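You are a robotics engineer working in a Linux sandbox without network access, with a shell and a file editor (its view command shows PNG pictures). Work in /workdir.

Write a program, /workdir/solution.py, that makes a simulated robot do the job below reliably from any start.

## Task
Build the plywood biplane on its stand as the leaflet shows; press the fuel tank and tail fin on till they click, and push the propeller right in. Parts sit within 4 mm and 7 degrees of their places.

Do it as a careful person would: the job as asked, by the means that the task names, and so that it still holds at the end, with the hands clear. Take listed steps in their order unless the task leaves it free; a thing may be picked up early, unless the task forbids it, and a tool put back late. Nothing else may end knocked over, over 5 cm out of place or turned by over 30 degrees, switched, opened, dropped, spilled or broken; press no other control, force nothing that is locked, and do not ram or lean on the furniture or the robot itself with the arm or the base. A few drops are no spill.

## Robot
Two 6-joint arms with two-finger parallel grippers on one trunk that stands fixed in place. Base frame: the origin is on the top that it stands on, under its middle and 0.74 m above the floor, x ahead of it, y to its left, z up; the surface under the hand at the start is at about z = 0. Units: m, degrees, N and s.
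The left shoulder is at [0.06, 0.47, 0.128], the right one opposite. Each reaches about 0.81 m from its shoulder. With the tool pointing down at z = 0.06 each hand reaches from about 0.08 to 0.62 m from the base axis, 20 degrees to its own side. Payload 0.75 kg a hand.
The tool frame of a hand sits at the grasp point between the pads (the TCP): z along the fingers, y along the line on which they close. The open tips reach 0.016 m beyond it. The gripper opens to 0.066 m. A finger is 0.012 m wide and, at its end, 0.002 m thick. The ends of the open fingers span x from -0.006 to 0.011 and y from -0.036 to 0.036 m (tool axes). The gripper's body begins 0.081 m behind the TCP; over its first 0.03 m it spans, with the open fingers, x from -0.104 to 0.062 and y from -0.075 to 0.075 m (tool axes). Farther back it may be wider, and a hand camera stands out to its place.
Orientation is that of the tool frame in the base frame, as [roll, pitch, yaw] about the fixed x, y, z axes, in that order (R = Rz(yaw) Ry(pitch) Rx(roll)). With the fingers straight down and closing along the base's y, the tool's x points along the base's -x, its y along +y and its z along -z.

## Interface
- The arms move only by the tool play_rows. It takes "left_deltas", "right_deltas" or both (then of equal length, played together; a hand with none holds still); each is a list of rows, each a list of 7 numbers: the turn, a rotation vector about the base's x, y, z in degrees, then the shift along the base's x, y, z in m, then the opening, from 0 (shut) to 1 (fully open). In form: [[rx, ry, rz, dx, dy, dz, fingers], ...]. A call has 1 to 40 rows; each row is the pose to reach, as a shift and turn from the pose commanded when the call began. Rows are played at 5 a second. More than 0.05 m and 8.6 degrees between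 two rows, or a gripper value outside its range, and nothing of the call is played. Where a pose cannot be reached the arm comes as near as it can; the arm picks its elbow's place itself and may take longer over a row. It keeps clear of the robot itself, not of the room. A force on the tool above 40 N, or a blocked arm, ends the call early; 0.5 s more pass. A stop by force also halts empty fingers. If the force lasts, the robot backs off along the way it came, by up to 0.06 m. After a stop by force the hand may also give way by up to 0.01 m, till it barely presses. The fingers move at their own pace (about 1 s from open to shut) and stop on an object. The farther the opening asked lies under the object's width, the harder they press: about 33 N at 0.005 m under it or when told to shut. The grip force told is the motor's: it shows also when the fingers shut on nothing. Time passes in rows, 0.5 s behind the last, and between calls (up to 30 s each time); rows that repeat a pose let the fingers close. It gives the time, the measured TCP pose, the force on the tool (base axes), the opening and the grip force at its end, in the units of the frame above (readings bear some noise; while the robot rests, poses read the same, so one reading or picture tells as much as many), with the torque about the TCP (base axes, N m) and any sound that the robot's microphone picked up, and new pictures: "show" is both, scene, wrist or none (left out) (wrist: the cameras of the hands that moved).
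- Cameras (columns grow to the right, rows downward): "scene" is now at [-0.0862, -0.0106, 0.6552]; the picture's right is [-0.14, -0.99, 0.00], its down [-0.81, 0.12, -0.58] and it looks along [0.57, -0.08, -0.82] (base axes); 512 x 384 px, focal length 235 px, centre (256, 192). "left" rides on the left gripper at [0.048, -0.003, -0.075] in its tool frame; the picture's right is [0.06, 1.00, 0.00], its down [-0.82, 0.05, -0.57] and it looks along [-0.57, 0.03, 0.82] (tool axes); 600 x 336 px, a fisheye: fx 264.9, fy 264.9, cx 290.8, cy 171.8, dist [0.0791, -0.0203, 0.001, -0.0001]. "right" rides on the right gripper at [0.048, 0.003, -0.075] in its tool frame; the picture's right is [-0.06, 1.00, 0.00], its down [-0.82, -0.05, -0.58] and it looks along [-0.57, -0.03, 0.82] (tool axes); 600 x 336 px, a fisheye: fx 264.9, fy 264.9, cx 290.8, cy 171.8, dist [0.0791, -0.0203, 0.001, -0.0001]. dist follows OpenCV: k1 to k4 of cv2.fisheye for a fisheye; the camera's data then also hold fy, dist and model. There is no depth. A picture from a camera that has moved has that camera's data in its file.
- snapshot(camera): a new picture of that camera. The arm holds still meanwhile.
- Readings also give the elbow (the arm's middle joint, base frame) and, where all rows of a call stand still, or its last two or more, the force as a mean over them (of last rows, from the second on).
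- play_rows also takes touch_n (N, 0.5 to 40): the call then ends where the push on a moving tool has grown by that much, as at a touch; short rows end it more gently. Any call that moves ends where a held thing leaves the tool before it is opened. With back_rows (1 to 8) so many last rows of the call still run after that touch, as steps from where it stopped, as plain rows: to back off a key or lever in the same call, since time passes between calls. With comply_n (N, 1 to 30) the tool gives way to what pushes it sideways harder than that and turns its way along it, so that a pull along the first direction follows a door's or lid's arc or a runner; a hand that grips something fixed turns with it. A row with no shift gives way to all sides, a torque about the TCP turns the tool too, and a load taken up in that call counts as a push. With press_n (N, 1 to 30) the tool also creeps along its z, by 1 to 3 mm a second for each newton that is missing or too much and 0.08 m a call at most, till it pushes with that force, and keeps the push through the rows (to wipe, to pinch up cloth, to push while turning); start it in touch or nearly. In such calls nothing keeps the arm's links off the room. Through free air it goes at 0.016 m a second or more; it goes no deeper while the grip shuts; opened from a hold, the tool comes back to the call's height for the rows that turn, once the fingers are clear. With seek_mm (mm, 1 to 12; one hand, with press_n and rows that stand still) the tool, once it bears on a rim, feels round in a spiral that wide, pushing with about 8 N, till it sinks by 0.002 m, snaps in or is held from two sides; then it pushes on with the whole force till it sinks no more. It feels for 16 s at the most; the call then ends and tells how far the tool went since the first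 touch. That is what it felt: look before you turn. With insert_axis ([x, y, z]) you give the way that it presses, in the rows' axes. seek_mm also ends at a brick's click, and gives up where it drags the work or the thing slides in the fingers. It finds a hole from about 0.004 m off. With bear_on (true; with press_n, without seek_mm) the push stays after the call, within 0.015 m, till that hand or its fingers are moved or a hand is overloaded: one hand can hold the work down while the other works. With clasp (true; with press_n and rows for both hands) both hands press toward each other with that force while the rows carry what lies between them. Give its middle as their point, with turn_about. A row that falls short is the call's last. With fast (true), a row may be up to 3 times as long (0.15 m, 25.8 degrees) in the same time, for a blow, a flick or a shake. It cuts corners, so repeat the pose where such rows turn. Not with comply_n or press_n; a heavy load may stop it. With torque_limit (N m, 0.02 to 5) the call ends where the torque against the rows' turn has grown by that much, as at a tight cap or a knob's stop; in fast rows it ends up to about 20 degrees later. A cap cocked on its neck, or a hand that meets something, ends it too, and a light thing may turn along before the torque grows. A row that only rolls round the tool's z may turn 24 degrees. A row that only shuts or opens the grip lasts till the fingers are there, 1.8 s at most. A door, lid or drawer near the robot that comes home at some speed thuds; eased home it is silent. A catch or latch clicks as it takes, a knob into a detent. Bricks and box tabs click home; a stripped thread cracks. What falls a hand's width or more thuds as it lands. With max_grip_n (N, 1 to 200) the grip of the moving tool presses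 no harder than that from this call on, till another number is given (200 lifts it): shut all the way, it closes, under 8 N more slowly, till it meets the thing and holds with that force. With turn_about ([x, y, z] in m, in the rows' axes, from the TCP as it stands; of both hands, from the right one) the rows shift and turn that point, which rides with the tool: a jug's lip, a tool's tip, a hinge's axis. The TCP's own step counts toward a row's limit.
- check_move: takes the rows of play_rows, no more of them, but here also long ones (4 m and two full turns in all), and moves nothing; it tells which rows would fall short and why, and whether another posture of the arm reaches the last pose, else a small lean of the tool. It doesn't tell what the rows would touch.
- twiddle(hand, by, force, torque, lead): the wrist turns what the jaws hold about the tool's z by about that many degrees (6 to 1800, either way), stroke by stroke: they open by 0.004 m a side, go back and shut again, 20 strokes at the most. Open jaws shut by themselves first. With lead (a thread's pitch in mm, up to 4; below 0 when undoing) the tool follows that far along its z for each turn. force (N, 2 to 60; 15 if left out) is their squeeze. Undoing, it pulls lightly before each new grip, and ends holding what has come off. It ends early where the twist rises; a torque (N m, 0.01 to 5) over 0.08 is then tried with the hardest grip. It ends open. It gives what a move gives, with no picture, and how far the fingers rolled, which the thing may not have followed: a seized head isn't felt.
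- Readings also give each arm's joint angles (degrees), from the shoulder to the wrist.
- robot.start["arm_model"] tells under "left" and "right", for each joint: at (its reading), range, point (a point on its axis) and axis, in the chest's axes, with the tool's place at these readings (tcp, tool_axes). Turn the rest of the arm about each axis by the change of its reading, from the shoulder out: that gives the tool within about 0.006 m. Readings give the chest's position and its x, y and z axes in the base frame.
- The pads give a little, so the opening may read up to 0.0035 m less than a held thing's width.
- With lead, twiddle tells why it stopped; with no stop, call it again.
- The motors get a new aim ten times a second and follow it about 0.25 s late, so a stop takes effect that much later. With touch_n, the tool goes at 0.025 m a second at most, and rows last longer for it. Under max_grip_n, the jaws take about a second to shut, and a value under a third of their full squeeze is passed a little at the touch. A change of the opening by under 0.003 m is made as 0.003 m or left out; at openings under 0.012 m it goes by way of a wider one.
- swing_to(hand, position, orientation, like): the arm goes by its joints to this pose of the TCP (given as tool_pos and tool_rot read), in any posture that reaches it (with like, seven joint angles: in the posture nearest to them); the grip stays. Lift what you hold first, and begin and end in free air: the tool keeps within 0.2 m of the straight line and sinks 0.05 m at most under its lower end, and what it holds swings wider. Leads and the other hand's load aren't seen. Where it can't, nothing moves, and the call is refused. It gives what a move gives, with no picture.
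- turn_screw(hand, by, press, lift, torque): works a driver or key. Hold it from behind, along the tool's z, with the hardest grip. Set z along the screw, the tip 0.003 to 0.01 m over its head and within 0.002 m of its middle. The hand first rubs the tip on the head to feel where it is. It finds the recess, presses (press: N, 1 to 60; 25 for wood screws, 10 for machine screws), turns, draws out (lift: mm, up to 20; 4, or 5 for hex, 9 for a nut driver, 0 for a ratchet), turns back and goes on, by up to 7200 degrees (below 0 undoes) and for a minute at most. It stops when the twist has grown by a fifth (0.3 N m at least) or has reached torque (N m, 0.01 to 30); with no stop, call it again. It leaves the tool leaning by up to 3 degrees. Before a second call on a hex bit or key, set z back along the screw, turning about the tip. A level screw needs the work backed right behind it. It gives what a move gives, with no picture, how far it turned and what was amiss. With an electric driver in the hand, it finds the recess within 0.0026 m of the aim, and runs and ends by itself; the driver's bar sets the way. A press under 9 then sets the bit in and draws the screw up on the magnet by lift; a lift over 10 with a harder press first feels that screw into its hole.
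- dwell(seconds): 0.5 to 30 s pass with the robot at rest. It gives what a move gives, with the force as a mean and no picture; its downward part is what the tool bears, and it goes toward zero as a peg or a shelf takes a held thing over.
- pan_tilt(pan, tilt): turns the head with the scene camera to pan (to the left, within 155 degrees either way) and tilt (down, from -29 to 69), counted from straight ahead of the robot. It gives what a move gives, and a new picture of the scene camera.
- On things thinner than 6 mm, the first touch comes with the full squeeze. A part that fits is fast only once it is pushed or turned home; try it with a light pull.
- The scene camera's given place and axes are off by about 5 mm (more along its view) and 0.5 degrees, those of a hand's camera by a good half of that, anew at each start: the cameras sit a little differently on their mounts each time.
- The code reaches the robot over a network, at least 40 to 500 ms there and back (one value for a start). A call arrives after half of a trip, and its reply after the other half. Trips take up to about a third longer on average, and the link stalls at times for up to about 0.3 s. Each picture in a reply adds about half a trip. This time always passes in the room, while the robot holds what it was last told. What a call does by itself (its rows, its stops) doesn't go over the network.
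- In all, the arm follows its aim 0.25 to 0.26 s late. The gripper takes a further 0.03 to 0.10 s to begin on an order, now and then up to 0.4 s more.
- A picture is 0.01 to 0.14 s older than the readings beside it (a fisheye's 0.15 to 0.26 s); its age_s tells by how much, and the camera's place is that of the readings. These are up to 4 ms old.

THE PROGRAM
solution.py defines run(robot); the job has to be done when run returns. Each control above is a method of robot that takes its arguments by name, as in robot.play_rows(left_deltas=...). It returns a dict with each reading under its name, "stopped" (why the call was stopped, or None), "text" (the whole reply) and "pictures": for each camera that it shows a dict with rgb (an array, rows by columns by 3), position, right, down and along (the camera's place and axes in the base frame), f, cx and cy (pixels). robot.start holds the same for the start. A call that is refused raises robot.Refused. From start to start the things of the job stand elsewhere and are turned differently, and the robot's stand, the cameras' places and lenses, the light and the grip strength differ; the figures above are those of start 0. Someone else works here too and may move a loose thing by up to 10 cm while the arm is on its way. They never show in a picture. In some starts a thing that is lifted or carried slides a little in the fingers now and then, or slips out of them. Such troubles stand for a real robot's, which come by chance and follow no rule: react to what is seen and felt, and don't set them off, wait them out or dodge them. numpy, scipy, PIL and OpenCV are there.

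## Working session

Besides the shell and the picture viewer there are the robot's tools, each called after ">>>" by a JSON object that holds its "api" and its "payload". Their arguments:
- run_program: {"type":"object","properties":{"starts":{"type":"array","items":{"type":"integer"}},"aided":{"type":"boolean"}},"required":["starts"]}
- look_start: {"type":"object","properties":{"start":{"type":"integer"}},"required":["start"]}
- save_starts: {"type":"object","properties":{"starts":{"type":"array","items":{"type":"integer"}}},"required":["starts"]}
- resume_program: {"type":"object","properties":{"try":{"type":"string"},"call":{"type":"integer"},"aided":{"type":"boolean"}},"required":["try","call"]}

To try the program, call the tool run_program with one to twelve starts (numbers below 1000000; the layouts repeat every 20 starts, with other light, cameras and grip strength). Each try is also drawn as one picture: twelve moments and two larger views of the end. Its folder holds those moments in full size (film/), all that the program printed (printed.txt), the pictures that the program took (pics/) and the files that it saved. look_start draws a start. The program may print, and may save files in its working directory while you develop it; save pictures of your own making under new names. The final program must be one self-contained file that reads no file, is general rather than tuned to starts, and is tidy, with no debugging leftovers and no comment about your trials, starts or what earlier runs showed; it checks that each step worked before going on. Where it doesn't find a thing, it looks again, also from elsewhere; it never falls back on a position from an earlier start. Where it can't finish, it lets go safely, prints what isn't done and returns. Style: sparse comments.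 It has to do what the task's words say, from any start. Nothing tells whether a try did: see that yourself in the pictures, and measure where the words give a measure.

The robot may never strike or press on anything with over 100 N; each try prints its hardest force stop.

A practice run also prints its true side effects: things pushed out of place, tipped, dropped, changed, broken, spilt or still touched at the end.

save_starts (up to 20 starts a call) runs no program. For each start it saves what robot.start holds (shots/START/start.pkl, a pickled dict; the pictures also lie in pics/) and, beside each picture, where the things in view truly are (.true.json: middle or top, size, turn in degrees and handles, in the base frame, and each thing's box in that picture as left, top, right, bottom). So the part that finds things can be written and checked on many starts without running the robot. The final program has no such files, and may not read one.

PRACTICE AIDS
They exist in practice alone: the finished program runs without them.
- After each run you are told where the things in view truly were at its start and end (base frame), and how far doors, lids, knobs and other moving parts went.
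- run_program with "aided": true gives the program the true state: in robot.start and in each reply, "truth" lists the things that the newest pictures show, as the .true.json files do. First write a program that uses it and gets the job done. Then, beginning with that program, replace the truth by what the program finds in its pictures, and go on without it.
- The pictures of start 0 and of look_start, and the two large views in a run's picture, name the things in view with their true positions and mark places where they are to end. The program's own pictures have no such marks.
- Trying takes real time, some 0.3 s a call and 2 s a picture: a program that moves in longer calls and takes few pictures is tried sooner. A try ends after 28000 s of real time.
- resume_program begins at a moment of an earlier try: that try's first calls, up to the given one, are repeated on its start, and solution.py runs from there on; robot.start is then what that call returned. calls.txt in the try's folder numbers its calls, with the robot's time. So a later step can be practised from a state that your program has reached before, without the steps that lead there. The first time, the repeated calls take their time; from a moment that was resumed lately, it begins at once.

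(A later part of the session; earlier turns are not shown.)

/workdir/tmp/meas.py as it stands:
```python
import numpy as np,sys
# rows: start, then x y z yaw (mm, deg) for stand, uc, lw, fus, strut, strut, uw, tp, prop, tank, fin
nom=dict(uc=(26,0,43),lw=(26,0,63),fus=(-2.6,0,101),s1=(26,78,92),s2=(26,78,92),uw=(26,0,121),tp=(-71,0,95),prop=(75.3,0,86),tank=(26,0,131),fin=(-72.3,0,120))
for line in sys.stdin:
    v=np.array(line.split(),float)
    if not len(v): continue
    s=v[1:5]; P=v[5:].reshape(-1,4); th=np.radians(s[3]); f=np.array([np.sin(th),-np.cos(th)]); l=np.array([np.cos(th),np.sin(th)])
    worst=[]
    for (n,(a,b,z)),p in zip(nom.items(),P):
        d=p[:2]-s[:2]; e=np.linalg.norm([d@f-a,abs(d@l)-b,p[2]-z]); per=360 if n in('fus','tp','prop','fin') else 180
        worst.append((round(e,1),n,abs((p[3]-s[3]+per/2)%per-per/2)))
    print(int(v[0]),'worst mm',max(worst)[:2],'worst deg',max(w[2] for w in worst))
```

>>> {"api": "run_program", "payload": {"starts": [523,524,525,526,527,528,529,530,531,532,533,534]}}

```text
start 523: the program ran to its end; ended at 1040 s after 471 calls; force stops 0; side effects: none; picture: runs/076_start523/film.png
truly, at the start (base frame, m): biplane stand middle [0.305, 0.044, 0.041], turned 93.0 degrees; undercarriage middle [0.153, -0.343, 0.036], turned 90.0 degrees; lower wing middle [0.27, 0.344, 0.028], turned -108.0 degrees; fuselage middle [0.14, -0.102, 0.035], turned 177.0 degrees; wing strut middle [0.24, -0.277, 0.036], turned -91.0 degrees; wing strut middle [0.24, -0.315, 0.036], turned -91.0 degrees; upper wing middle [0.339, 0.322, 0.028], turned -108.0 degrees; tailplane middle [0.224, 0.435, 0.028], turned -108.0 degrees; propeller middle [0.256, -0.351, 0.043], turned -1.0 degrees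; fuel tank middle [0.157, 0.367, 0.007], turned 52.0 degrees; tail fin middle [0.21, 0.198, 0.006], turned 143.0 degrees; biplane leaflet middle [0.546, 0.076, 0.133], turned -92.0 degrees; wing parts board middle [0.274, 0.343, 0.013], turned -108.0 degrees; fuselage parts board middle [0.287, -0.261, 0.025], turned -91.0 degrees
truly, at the end (base frame, m): biplane stand middle [0.303, 0.042, 0.041], turned 92.0 degrees; undercarriage middle [0.329, 0.043, 0.043], turned -89.0 degrees; lower wing middle [0.329, 0.043, 0.063], turned -89.0 degrees; fuselage middle [0.301, 0.042, 0.101], turned 93.0 degrees; wing strut middle [0.328, 0.121, 0.092], turned 91.0 degrees; wing strut middle [0.331, -0.035, 0.092], turned -89.0 degrees; upper wing middle [0.329, 0.043, 0.121], turned -89.0 degrees; tailplane middle [0.233, 0.038, 0.095], turned 92.0 degrees; propeller middle [0.379, 0.045, 0.086], turned 92.0 degrees; fuel tank middle [0.329, 0.043, 0.131], turned 93.0 degrees; tail fin middle [0.231, 0.038, 0.12], turned 93.0 degrees; wing parts board middle [0.274, 0.343, 0.013], turned -108.0 degrees; fuselage parts board middle [0.286, -0.262, 0.025], turned -91.0 degrees; biplane leaflet middle [0.546, 0.076, 0.133], turned -92.0 degrees
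a move ended early: stopped in row 11 (left hand): the held thing left the tool; the commanded pose is now the measured one
The biplane is built.

start 524: the program ran to its end; ended at 1574 s after 616 calls; force stops 0; side effects: none; picture: runs/076_start524/film.png
truly, at the start (base frame, m): biplane stand middle [0.248, -0.054, 0.041], turned -91.0 degrees; undercarriage middle [0.252, -0.292, 0.04], turned -86.0 degrees; lower wing middle [0.291, 0.18, 0.028], turned -86.0 degrees; fuselage middle [0.251, -0.171, 0.035], turned -72.0 degrees; wing strut middle [0.26, -0.374, 0.036], turned -86.0 degrees; wing strut middle [0.262, -0.412, 0.036], turned -86.0 degrees; upper wing middle [0.364, 0.185, 0.028], turned -86.0 degrees; tailplane middle [0.216, 0.248, 0.028], turned -86.0 degrees; propeller middle [0.281, -0.447, 0.043], turned 4.0 degrees; fuel tank middle [0.222, 0.154, 0.023], turned 4.0 degrees; tail fin middle [0.127, 0.126, 0.006], turned -52.0 degrees; fuselage parts board middle [0.304, -0.355, 0.025], turned -86.0 degrees; wing parts board middle [0.296, 0.18, 0.013], turned -86.0 degrees; biplane leaflet middle [0.568, -0.005, 0.133], turned -89.0 degrees
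truly, at the end (base frame, m): biplane stand middle [0.249, -0.056, 0.041], turned -90.0 degrees; undercarriage middle [0.223, -0.056, 0.043], turned -90.0 degrees; lower wing middle [0.222, -0.057, 0.063], turned -89.0 degrees; fuselage middle [0.251, -0.056, 0.101], turned -89.0 degrees; wing strut middle [0.224, -0.135, 0.092], turned -89.0 degrees; wing strut middle [0.222, 0.021, 0.092], turned -89.0 degrees; upper wing middle [0.223, -0.057, 0.121], turned -89.0 degrees; tailplane middle [0.32, -0.055, 0.095], turned -89.0 degrees; propeller middle [0.172, -0.057, 0.086], turned -88.0 degrees; fuel tank middle [0.222, -0.056, 0.131], turned -89.0 degrees; tail fin middle [0.321, -0.054, 0.12], turned -89.0 degrees; fuselage parts board middle [0.304, -0.355, 0.025], turned -86.0 degrees; wing parts board middle [0.296, 0.18, 0.013], turned -86.0 degrees; biplane leaflet middle [0.568, -0.005, 0.133], turned -89.0 degrees
a move ended early: stopped in row 19 (left hand): the held thing left the tool; the commanded pose is now the measured one
the propeller does not go on
The biplane is built.

start 525: the program ran to its end; ended at 1198 s after 550 calls; force stops 0; side effects: none; picture: runs/076_start525/film.png
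truly, at the start (base frame, m): biplane stand middle [0.318, -0.022, 0.041], turned 159.0 degrees; undercarriage middle [0.301, -0.227, 0.04], turned -95.0 degrees; lower wing middle [0.341, 0.3, 0.028], turned -91.0 degrees; fuselage middle [0.396, -0.286, 0.051], turned 175.0 degrees; wing strut middle [0.296, -0.309, 0.036], turned -95.0 degrees; wing strut middle [0.292, -0.346, 0.036], turned -95.0 degrees; upper wing middle [0.414, 0.298, 0.028], turned -91.0 degrees; tailplane middle [0.272, 0.374, 0.028], turned -91.0 degrees; propeller middle [0.305, -0.384, 0.043], turned -5.0 degrees; fuel tank middle [0.274, 0.211, 0.023], turned -106.0 degrees; tail fin middle [0.363, 0.132, 0.006], turned -140.0 degrees; wing parts board middle [0.346, 0.3, 0.013], turned -91.0 degrees; fuselage parts board middle [0.343, -0.297, 0.025], turned -95.0 degrees; biplane leaflet middle [0.585, 0.051, 0.133], turned -86.0 degrees
truly, at the end (base frame, m): biplane stand middle [0.317, -0.025, 0.041], turned 160.0 degrees; undercarriage middle [0.326, 0.0, 0.043], turned -20.0 degrees; lower wing middle [0.326, 0.0, 0.063], turned -19.0 degrees; fuselage middle [0.315, -0.027, 0.101], turned 159.0 degrees; wing strut middle [0.252, 0.026, 0.092], turned -19.0 degrees; wing strut middle [0.399, -0.026, 0.092], turned -20.0 degrees; upper wing middle [0.326, 0.0, 0.121], turned -20.0 degrees; tailplane middle [0.291, -0.09, 0.095], turned 159.0 degrees; propeller middle [0.343, 0.046, 0.086], turned 159.0 degrees; fuel tank middle [0.325, 0.0, 0.131], turned -21.0 degrees; tail fin middle [0.29, -0.092, 0.12], turned 159.0 degrees; fuselage parts board middle [0.342, -0.297, 0.025], turned -95.0 degrees; wing parts board middle [0.346, 0.3, 0.013], turned -91.0 degrees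; biplane leaflet middle [0.585, 0.051, 0.133], turned -86.0 degrees
the fin does not go on
The biplane is built.

start 526: the program ran to its end; ended at 1279 s after 563 calls; force stops 0; side effects: none; picture: runs/076_start526/film.png
truly, at the start (base frame, m): biplane stand middle [0.301, 0.059, 0.041], turned -69.0 degrees; undercarriage middle [0.055, -0.098, 0.036], turned 94.0 degrees; lower wing middle [0.332, 0.326, 0.028], turned -94.0 degrees; fuselage middle [0.372, -0.19, 0.051], turned -164.0 degrees; wing strut middle [0.286, -0.246, 0.036], turned -74.0 degrees; wing strut middle [0.296, -0.283, 0.036], turned -74.0 degrees; upper wing middle [0.405, 0.321, 0.028], turned -94.0 degrees; tailplane middle [0.266, 0.402, 0.028], turned -94.0 degrees; propeller middle [0.321, -0.314, 0.043], turned 16.0 degrees; fuel tank middle [0.189, 0.376, 0.007], turned 151.0 degrees; tail fin middle [0.196, 0.222, 0.009], turned -152.0 degrees; fuselage parts board middle [0.326, -0.219, 0.025], turned -74.0 degrees; wing parts board middle [0.337, 0.325, 0.013], turned -94.0 degrees; biplane leaflet middle [0.598, 0.067, 0.133], turned -95.0 degrees
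truly, at the end (base frame, m): biplane stand middle [0.3, 0.057, 0.041], turned -69.0 degrees; undercarriage middle [0.276, 0.048, 0.043], turned -69.0 degrees; lower wing middle [0.276, 0.047, 0.063], turned -69.0 degrees; fuselage middle [0.303, 0.058, 0.101], turned -68.0 degrees; wing strut middle [0.304, -0.025, 0.092], turned -69.0 degrees; wing strut middle [0.248, 0.12, 0.092], turned 111.0 degrees; upper wing middle [0.276, 0.048, 0.121], turned -69.0 degrees; tailplane middle [0.366, 0.083, 0.095], turned -69.0 degrees; propeller middle [0.23, 0.029, 0.086], turned -67.0 degrees; fuel tank middle [0.276, 0.048, 0.131], turned -69.0 degrees; tail fin middle [0.368, 0.084, 0.12], turned -69.0 degrees; wing parts board middle [0.337, 0.325, 0.013], turned -94.0 degrees; fuselage parts board middle [0.324, -0.221, 0.025], turned -74.0 degrees; biplane leaflet middle [0.598, 0.067, 0.133], turned -95.0 degrees
a move ended early: stopped in row 10 (left hand): the held thing left the tool; the commanded pose is now the measured one
a move ended early: stopped in row 4 (right hand): the held thing left the tool; the commanded pose is now the measured one
The biplane is built.

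start 527: the program ran to its end; ended at 859 s after 414 calls; force stops 0; side effects: none; picture: runs/076_start527/film.png
truly, at the start (base frame, m): biplane stand middle [0.286, 0.019, 0.041], turned -26.0 degrees; undercarriage middle [0.305, -0.179, 0.04], turned -93.0 degrees; lower wing middle [0.333, 0.362, 0.028], turned -85.0 degrees; fuselage middle [0.402, -0.235, 0.051], turned 177.0 degrees; wing strut middle [0.302, -0.261, 0.036], turned -93.0 degrees; wing strut middle [0.3, -0.299, 0.036], turned -93.0 degrees; upper wing middle [0.406, 0.369, 0.028], turned -85.0 degrees; tailplane middle [0.256, 0.427, 0.028], turned -85.0 degrees; propeller middle [0.314, -0.336, 0.043], turned -3.0 degrees; fuel tank middle [0.191, 0.33, 0.007], turned 92.0 degrees; tail fin middle [0.155, 0.189, 0.006], turned 44.0 degrees; fuselage parts board middle [0.349, -0.248, 0.025], turned -93.0 degrees; biplane leaflet middle [0.596, 0.088, 0.133], turned -92.0 degrees; wing parts board middle [0.338, 0.362, 0.013], turned -85.0 degrees
truly, at the end (base frame, m): biplane stand middle [0.286, 0.017, 0.041], turned -26.0 degrees; undercarriage middle [0.274, -0.006, 0.043], turned -26.0 degrees; lower wing middle [0.274, -0.007, 0.063], turned -26.0 degrees; fuselage middle [0.287, 0.019, 0.101], turned -26.0 degrees; wing strut middle [0.344, -0.041, 0.092], turned -26.0 degrees; wing strut middle [0.204, 0.028, 0.092], turned -26.0 degrees; upper wing middle [0.274, -0.006, 0.121], turned -26.0 degrees; tailplane middle [0.317, 0.081, 0.095], turned -26.0 degrees; propeller middle [0.252, -0.051, 0.086], turned -26.0 degrees; fuel tank middle [0.274, -0.006, 0.131], turned -26.0 degrees; tail fin middle [0.317, 0.082, 0.12], turned -26.0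 degrees; wing parts board middle [0.338, 0.362, 0.013], turned -85.0 degrees; fuselage parts board middle [0.348, -0.249, 0.025], turned -93.0 degrees; biplane leaflet middle [0.596, 0.088, 0.133], turned -92.0 degrees
The biplane is built.

start 528: the program ran to its end; ended at 1171 s after 538 calls; force stops 0; side effects: none; picture: runs/076_start528/film.png
truly, at the start (base frame, m): biplane stand middle [0.333, -0.012, 0.041], turned -83.0 degrees; undercarriage middle [0.124, -0.224, 0.036], turned -71.0 degrees; lower wing middle [0.318, 0.302, 0.028], turned -94.0 degrees; fuselage middle [0.16, -0.117, 0.035], turned 93.0 degrees; wing strut middle [0.279, -0.296, 0.036], turned -87.0 degrees; wing strut middle [0.281, -0.334, 0.036], turned -87.0 degrees; upper wing middle [0.391, 0.297, 0.028], turned -94.0 degrees; tailplane middle [0.253, 0.38, 0.028], turned -94.0 degrees; propeller middle [0.299, -0.37, 0.043], turned 3.0 degrees; fuel tank middle [0.277, 0.158, 0.01], turned 87.0 degrees; tail fin middle [0.158, 0.111, 0.006], turned 142.0 degrees; fuselage parts board middle [0.324, -0.278, 0.025], turned -87.0 degrees; wing parts board middle [0.323, 0.302, 0.013], turned -94.0 degrees; biplane leaflet middle [0.584, -0.013, 0.133], turned -80.0 degrees
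truly, at the end (base frame, m): biplane stand middle [0.333, -0.014, 0.041], turned -83.0 degrees; undercarriage middle [0.307, -0.017, 0.043], turned -83.0 degrees; lower wing middle [0.307, -0.017, 0.063], turned -83.0 degrees; fuselage middle [0.336, -0.013, 0.101], turned -82.0 degrees; wing strut middle [0.317, -0.094, 0.092], turned -83.0 degrees; wing strut middle [0.297, 0.06, 0.092], turned -83.0 degrees; upper wing middle [0.308, -0.017, 0.121], turned -83.0 degrees; tailplane middle [0.403, -0.003, 0.095], turned -82.0 degrees; propeller middle [0.258, -0.024, 0.086], turned -83.0 degrees; fuel tank middle [0.307, -0.017, 0.131], turned 99.0 degrees; tail fin middle [0.405, -0.003, 0.12], turned -82.0 degrees; wing parts board middle [0.323, 0.302, 0.013], turned -94.0 degrees; fuselage parts board middle [0.323, -0.278, 0.025], turned -87.0 degrees; biplane leaflet middle [0.584, -0.013, 0.133], turned -80.0 degrees
a move ended early: stopped in row 10 (left hand): the held thing left the tool; the commanded pose is now the measured one
the fingers did not close on the fin
The biplane is built.

start 529: the program ran to its end; ended at 1159 s after 542 calls; force stops 0; side effects: none; picture: runs/076_start529/film.png
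truly, at the start (base frame, m): biplane stand middle [0.295, -0.093, 0.041], turned -166.0 degrees; undercarriage middle [0.28, -0.281, 0.04], turned -93.0 degrees; lower wing middle [0.274, 0.274, 0.028], turned -66.0 degrees; fuselage middle [0.377, -0.336, 0.051], turned 177.0 degrees; wing strut middle [0.278, -0.363, 0.036], turned -93.0 degrees; wing strut middle [0.276, -0.401, 0.036], turned -93.0 degrees; upper wing middle [0.34, 0.304, 0.028], turned -66.0 degrees; tailplane middle [0.179, 0.311, 0.028], turned -66.0 degrees; propeller middle [0.29, -0.438, 0.043], turned -3.0 degrees; fuel tank middle [0.359, 0.067, 0.007], turned 67.0 degrees; tail fin middle [0.242, 0.053, 0.006], turned 68.0 degrees; wing parts board middle [0.278, 0.276, 0.013], turned -66.0 degrees; biplane leaflet middle [0.59, -0.081, 0.133], turned -86.0 degrees; fuselage parts board middle [0.325, -0.349, 0.025], turned -93.0 degrees
truly, at the end (base frame, m): biplane stand middle [0.295, -0.094, 0.041], turned -166.0 degrees; undercarriage middle [0.288, -0.068, 0.043], turned 14.0 degrees; lower wing middle [0.288, -0.069, 0.063], turned -166.0 degrees; fuselage middle [0.295, -0.096, 0.101], turned -166.0 degrees; wing strut middle [0.212, -0.087, 0.092], turned 14.0 degrees; wing strut middle [0.364, -0.05, 0.092], turned -166.0 degrees; upper wing middle [0.289, -0.069, 0.121], turned 14.0 degrees; tailplane middle [0.312, -0.162, 0.095], turned -166.0 degrees; propeller middle [0.277, -0.02, 0.086], turned -167.0 degrees; fuel tank middle [0.288, -0.068, 0.131], turned 15.0 degrees; tail fin middle [0.312, -0.164, 0.12], turned -166.0 degrees; fuselage parts board middle [0.324, -0.35, 0.025], turned -93.0 degrees; wing parts board middle [0.278, 0.276, 0.013], turned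 -66.0 degrees; biplane leaflet middle [0.59, -0.081, 0.133], turned -86.0 degrees
the tailplane has turned in the fingers
The biplane is built.

start 530: the program ran to its end; ended at 1036 s after 469 calls; force stops 0; side effects: none; picture: runs/076_start530/film.png
truly, at the start (base frame, m): biplane stand middle [0.301, -0.08, 0.041], turned -122.0 degrees; undercarriage middle [0.302, -0.284, 0.04], turned -91.0 degrees; lower wing middle [0.327, 0.207, 0.028], turned -95.0 degrees; fuselage middle [0.358, -0.539, 0.035], turned -101.0 degrees; wing strut middle [0.302, -0.366, 0.036], turned -91.0 degrees; wing strut middle [0.301, -0.404, 0.036], turned -91.0 degrees; upper wing middle [0.399, 0.201, 0.028], turned -95.0 degrees; tailplane middle [0.262, 0.285, 0.028], turned -95.0 degrees; propeller middle [0.317, -0.441, 0.043], turned -1.0 degrees; fuel tank middle [0.161, 0.301, 0.007], turned 143.0 degrees; tail fin middle [0.177, 0.168, 0.006], turned 131.0 degrees; wing parts board middle [0.332, 0.207, 0.013], turned -95.0 degrees; fuselage parts board middle [0.348, -0.351, 0.025], turned -91.0 degrees; biplane leaflet middle [0.576, -0.013, 0.133], turned -89.0 degrees
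truly, at the end (base frame, m): biplane stand middle [0.301, -0.08, 0.041], turned -122.0 degrees; undercarriage middle [0.279, -0.066, 0.043], turned 58.0 degrees; lower wing middle [0.279, -0.066, 0.063], turned -122.0 degrees; fuselage middle [0.303, -0.082, 0.101], turned -123.0 degrees; wing strut middle [0.239, -0.133, 0.092], turned 59.0 degrees; wing strut middle [0.32, 0.0, 0.092], turned -122.0 degrees; upper wing middle [0.279, -0.066, 0.121], turned -121.0 degrees; tailplane middle [0.361, -0.119, 0.095], turned -123.0 degrees; propeller middle [0.237, -0.039, 0.086], turned -123.0 degrees; fuel tank middle [0.279, -0.066, 0.131], turned 58.0 degrees; tail fin middle [0.362, -0.119, 0.12], turned -123.0 degrees; fuselage parts board middle [0.346, -0.351, 0.025], turned -92.0 degrees; wing parts board middle [0.332, 0.207, 0.013], turned -95.0 degrees; biplane leaflet middle [0.576, -0.013, 0.133], turned -89.0 degrees
The biplane is built.

start 531: the program ran to its end; ended at 941 s after 417 calls; force stops 0; side effects: none; picture: runs/076_start531/film.png
truly, at the start (base frame, m): biplane stand middle [0.25, -0.059, 0.041], turned 41.0 degrees; undercarriage middle [0.237, -0.274, 0.04], turned -89.0 degrees; lower wing middle [0.278, 0.279, 0.028], turned -89.0 degrees; fuselage middle [0.122, -0.28, 0.035], turned -22.0 degrees; wing strut middle [0.241, -0.356, 0.036], turned -89.0 degrees; wing strut middle [0.241, -0.394, 0.036], turned -89.0 degrees; upper wing middle [0.351, 0.28, 0.028], turned -89.0 degrees; tailplane middle [0.206, 0.35, 0.028], turned -89.0 degrees; propeller middle [0.258, -0.43, 0.043], turned 1.0 degrees; fuel tank middle [0.11, 0.3, 0.007], turned -13.0 degrees; tail fin middle [0.133, 0.154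, 0.006], turned -50.0 degrees; wing parts board middle [0.283, 0.279, 0.013], turned -89.0 degrees; biplane leaflet middle [0.52, -0.042, 0.133], turned -86.0 degrees; fuselage parts board middle [0.286, -0.339, 0.025], turned -89.0 degrees
truly, at the end (base frame, m): biplane stand middle [0.248, -0.059, 0.041], turned 40.0 degrees; undercarriage middle [0.264, -0.079, 0.043], turned 40.0 degrees; lower wing middle [0.264, -0.079, 0.063], turned -139.0 degrees; fuselage middle [0.246, -0.057, 0.101], turned 41.0 degrees; wing strut middle [0.323, -0.027, 0.092], turned 41.0 degrees; wing strut middle [0.206, -0.131, 0.092], turned -139.0 degrees; upper wing middle [0.264, -0.079, 0.121], turned 41.0 degrees; tailplane middle [0.201, -0.005, 0.095], turned 41.0 degrees; propeller middle [0.297, -0.117, 0.086], turned 41.0 degrees; fuel tank middle [0.264, -0.079, 0.131], turned -138.0 degrees; tail fin middle [0.2, -0.004, 0.12], turned 41.0 degrees; fuselage parts board middle [0.286, -0.34, 0.025], turned -89.0 degrees; wing parts board middle [0.283, 0.279, 0.013], turned -89.0 degrees; biplane leaflet middle [0.52, -0.042, 0.133], turned -86.0 degrees
The biplane is built.

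start 532: the program ran to its end; ended at 1215 s after 489 calls; force stops 0; side effects: none; picture: runs/076_start532/film.png
truly, at the start (base frame, m): biplane stand middle [0.292, 0.022, 0.041], turned 15.0 degrees; undercarriage middle [0.288, -0.18, 0.04], turned -87.0 degrees; lower wing middle [0.336, 0.332, 0.028], turned -92.0 degrees; fuselage middle [0.391, -0.225, 0.051], turned -177.0 degrees; wing strut middle [0.295, -0.262, 0.036], turned -87.0 degrees; wing strut middle [0.297, -0.3, 0.036], turned -87.0 degrees; upper wing middle [0.409, 0.33, 0.028], turned -92.0 degrees; tailplane middle [0.267, 0.406, 0.028], turned -92.0 degrees; propeller middle [0.315, -0.336, 0.043], turned 3.0 degrees; fuel tank middle [0.197, 0.368, 0.007], turned -17.0 degrees; tail fin middle [0.231, 0.185, 0.006], turned 16.0 degrees; wing parts board middle [0.341, 0.332, 0.013], turned -92.0 degrees; fuselage parts board middle [0.34, -0.244, 0.025], turned -87.0 degrees; biplane leaflet middle [0.591, 0.094, 0.133], turned -96.0 degrees
truly, at the end (base frame, m): biplane stand middle [0.29, 0.022, 0.041], turned 14.0 degrees; undercarriage middle [0.296, -0.003, 0.043], turned 14.0 degrees; lower wing middle [0.296, -0.003, 0.063], turned 14.0 degrees; fuselage middle [0.289, 0.025, 0.101], turned 14.0 degrees; wing strut middle [0.371, 0.016, 0.092], turned 14.0 degrees; wing strut middle [0.22, -0.023, 0.092], turned -166.0 degrees; upper wing middle [0.296, -0.003, 0.121], turned -165.0 degrees; tailplane middle [0.273, 0.091, 0.095], turned 14.0 degrees; propeller middle [0.308, -0.052, 0.086], turned 14.0 degrees; fuel tank middle [0.296, -0.003, 0.131], turned -166.0 degrees; tail fin middle [0.272, 0.093, 0.12], turned 14.0 degrees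; wing parts board middle [0.341, 0.332, 0.013], turned -92.0 degrees; fuselage parts board middle [0.339, -0.244, 0.025], turned -87.0 degrees; biplane leaflet middle [0.591, 0.094, 0.133], turned -96.0 degrees
the lower wing is not where it should be
The biplane is built.

start 533: the program ran to its end; ended at 1233 s after 537 calls; force stops 0; side effects: none; picture: runs/076_start533/film.png
truly, at the start (base frame, m): biplane stand middle [0.297, -0.028, 0.041], turned 56.0 degrees; undercarriage middle [0.091, -0.233, 0.036], turned -2.0 degrees; lower wing middle [0.275, 0.258, 0.028], turned -84.0 degrees; fuselage middle [0.295, -0.169, 0.035], turned 88.0 degrees; wing strut middle [0.258, -0.365, 0.036], turned -85.0 degrees; wing strut middle [0.262, -0.403, 0.036], turned -85.0 degrees; upper wing middle [0.347, 0.266, 0.028], turned -84.0 degrees; tailplane middle [0.197, 0.323, 0.028], turned -84.0 degrees; propeller middle [0.281, -0.438, 0.043], turned 5.0 degrees; fuel tank middle [0.131, 0.131, 0.007], turned -84.0 degrees; tail fin middle [0.276, 0.114, 0.006], turned 35.0 degrees; wing parts board middle [0.28, 0.259, 0.013], turned -84.0 degrees; biplane leaflet middle [0.562, -0.054, 0.133], turned -92.0 degrees; fuselage parts board middle [0.303, -0.345, 0.025], turned -85.0 degrees
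truly, at the end (base frame, m): biplane stand middle [0.296, -0.028, 0.041], turned 55.0 degrees; undercarriage middle [0.317, -0.043, 0.043], turned 55.0 degrees; lower wing middle [0.318, -0.043, 0.063], turned -125.0 degrees; fuselage middle [0.294, -0.027, 0.101], turned 54.0 degrees; wing strut middle [0.362, 0.021, 0.092], turned -125.0 degrees; wing strut middle [0.273, -0.107, 0.092], turned -125.0 degrees; upper wing middle [0.317, -0.043, 0.121], turned 55.0 degrees; tailplane middle [0.239, 0.013, 0.095], turned 54.0 degrees; propeller middle [0.358, -0.072, 0.086], turned 55.0 degrees; fuel tank middle [0.317, -0.043, 0.131], turned -125.0 degrees; tail fin middle [0.237, 0.014, 0.12], turned 54.0 degrees; fuselage parts board middle [0.302, -0.345, 0.025], turned -85.0 degrees; wing parts board middle [0.28, 0.259, 0.013], turned -84.0 degrees; biplane leaflet middle [0.562, -0.054, 0.133], turned -92.0 degrees
a move ended early: stopped in row 9 (left hand): the held thing left the tool; the commanded pose is now the measured one
The biplane is built.

start 534: the program ran to its end; ended at 937 s after 435 calls; force stops 0; side effects: none; picture: runs/076_start534/film.png
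truly, at the start (base frame, m): biplane stand middle [0.344, 0.059, 0.041], turned 41.0 degrees; undercarriage middle [0.303, -0.155, 0.04], turned -91.0 degrees; lower wing middle [0.339, 0.333, 0.028], turned -82.0 degrees; fuselage middle [0.402, -0.206, 0.051], turned 179.0 degrees; wing strut middle [0.304, -0.237, 0.036], turned -91.0 degrees; wing strut middle [0.303, -0.275, 0.036], turned -91.0 degrees; upper wing middle [0.411, 0.343, 0.028], turned -82.0 degrees; tailplane middle [0.258, 0.394, 0.028], turned -82.0 degrees; propeller middle [0.319, -0.311, 0.043], turned -1.0 degrees; fuel tank middle [0.178, 0.278, 0.007], turned 63.0 degrees; tail fin middle [0.175, 0.191, 0.006], turned 135.0 degrees; wing parts board middle [0.344, 0.333, 0.013], turned -82.0 degrees; biplane leaflet middle [0.596, 0.09, 0.133], turned -83.0 degrees; fuselage parts board middle [0.35, -0.221, 0.025], turned -91.0 degrees
truly, at the end (base frame, m): biplane stand middle [0.343, 0.056, 0.041], turned 40.0 degrees; undercarriage middle [0.36, 0.036, 0.043], turned -140.0 degrees; lower wing middle [0.36, 0.037, 0.063], turned -139.0 degrees; fuselage middle [0.341, 0.058, 0.101], turned 40.0 degrees; wing strut middle [0.419, 0.087, 0.092], turned 41.0 degrees; wing strut middle [0.3, -0.014, 0.092], turned -139.0 degrees; upper wing middle [0.36, 0.037, 0.121], turned -140.0 degrees; tailplane middle [0.297, 0.111, 0.095], turned 40.0 degrees; propeller middle [0.392, -0.002, 0.086], turned 41.0 degrees; fuel tank middle [0.36, 0.036, 0.131], turned -139.0 degrees; tail fin middle [0.296, 0.112, 0.12], turned 41.0 degrees; wing parts board middle [0.344, 0.333, 0.013], turned -82.0 degrees; fuselage parts board middle [0.349, -0.223, 0.025], turned -91.0 degrees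; biplane leaflet middle [0.596, 0.09, 0.133], turned -83.0 degrees
the strut has turned in the fingers
The biplane is built.
```

```bash
cd /workdir; python3 tmp/meas.py <<'EOF'
523 303 42 41 92  329 43 43 -89  329 43 63 -89  301 42 101 93  328 121 92 91  331 -35 92 -89  329 43 121 -89  233 38 95 92  379 45 86 92  329 43 131 93  231 38 120 93
524 249 -56 41 -90  223 -56 43 -90  222 -57 63 -89  251 -56 101 -89  224 -135 92 -89  222 21 92 -89  223 -57 121 -89  320 -55 95 -89  172 -57 86 -88  222 -56 131 -89  321 -54 120 -89
525 317 -25 41 160  326 0 43 -20  326 0 63 -19  315 -27 101 159  252 26 92 -19  399 -26 92 -20  326 0 121 -20  291 -90 95 159  343 46 86 159  325 0 131 -21  290 -92 120 159
526 300 57 41 -69  276 48 43 -69  276 47 63 -69  303 58 101 -68  304 -25 92 -69  248 120 92 111  276 48 121 -69  366 83 95 -69  230 29 86 -67  276 48 131 -69  368 84 120 -69
527 286 17 41 -26  274 -6 43 -26  274 -7 63 -26  287 19 101 -26  344 -41 92 -26  204 28 92 -26  274 -6 121 -26  317 81 95 -26  252 -51 86 -26  274 -6 131 -26  317 82 120 -26
528 333 -14 41 -83  307 -17 43 -83  307 -17 63 -83  336 -13 101 -82  317 -94 92 -83  297 60 92 -83  308 -17 121 -83  403 -3 95 -82  258 -24 86 -83  307 -17 131 99  405 -3 120 -82
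529 295 -94 41 -166  288 -68 43 14  288 -69 63 -166  295 -96 101 -166  212 -87 92 14  364 -50 92 -166  289 -69 121 14  312 -162 95 -166  277 -20 86 -167  288 -68 131 15  312 -164 120 -166
530 301 -80 41 -122  279 -66 43 58  279 -66 63 -122  303 -82 101 -123  239 -133 92 59  320 0 92 -122  279 -66 121 -121  361 -119 95 -123  237 -39 86 -123  279 -66 131 58  362 -119 120 -123
531 248 -59 41 40  264 -79 43 40  264 -79 63 -139  246 -57 101 41  323 -27 92 41  206 -131 92 -139  264 -79 121 41  201 -5 95 41  297 -117 86 41  264 -79 131 -138  200 -4 120 41
532 290 22 41 14  296 -3 43 14  296 -3 63 14  289 25 101 14  371 16 92 14  220 -23 92 -166  296 -3 121 -165  273 91 95 14  308 -52 86 14  296 -3 131 -166  272 93 120 14
533 296 -28 41 55  317 -43 43 55  318 -43 63 -125  294 -27 101 54  362 21 92 -125  273 -107 92 -125  317 -43 121 55  239 13 95 54  358 -72 86 55  317 -43 131 -125  237 14 120 54
534 343 56 41 40  360 36 43 -140  360 37 63 -139  341 58 101 40  419 87 92 41  300 -14 92 -139  360 37 121 -140  297 111 95 40  392 -2 86 41  360 36 131 -139  296 112 120 41
EOF
cmp solution.py tmp/bundle_074.py && echo same; grep -n "open(\|pickle\|import \|truth\|start[0-9]" solution.py
```

```text
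523 worst mm (np.float64(1.8), 'tp') worst deg 1.0
524 worst mm (np.float64(2.0), 'prop') worst deg 2.0
525 worst mm (np.float64(2.5), 'fin') worst deg 1.0
526 worst mm (np.float64(1.2), 'fin') worst deg 2.0
527 worst mm (np.float64(1.0), 'prop') worst deg 0.0
528 worst mm (np.float64(2.4), 'tp') worst deg 2.0
529 worst mm (np.float64(1.2), 's1') worst deg 1.0
530 worst mm (np.float64(1.5), 's1') worst deg 1.0
531 worst mm (np.float64(2.3), 's1') worst deg 2.0
532 worst mm (np.float64(1.1), 's2') worst deg 1.0
533 worst mm (np.float64(1.2), 'tp') worst deg 1.0
534 worst mm (np.float64(1.0), 'uw') worst deg 1.0
same
6:import contextlib
7:import functools
8:import itertools
10:import cv2
11:import numpy as np
12:from scipy.spatial import ConvexHull
13:from scipy.spatial.transform import Rotation
```

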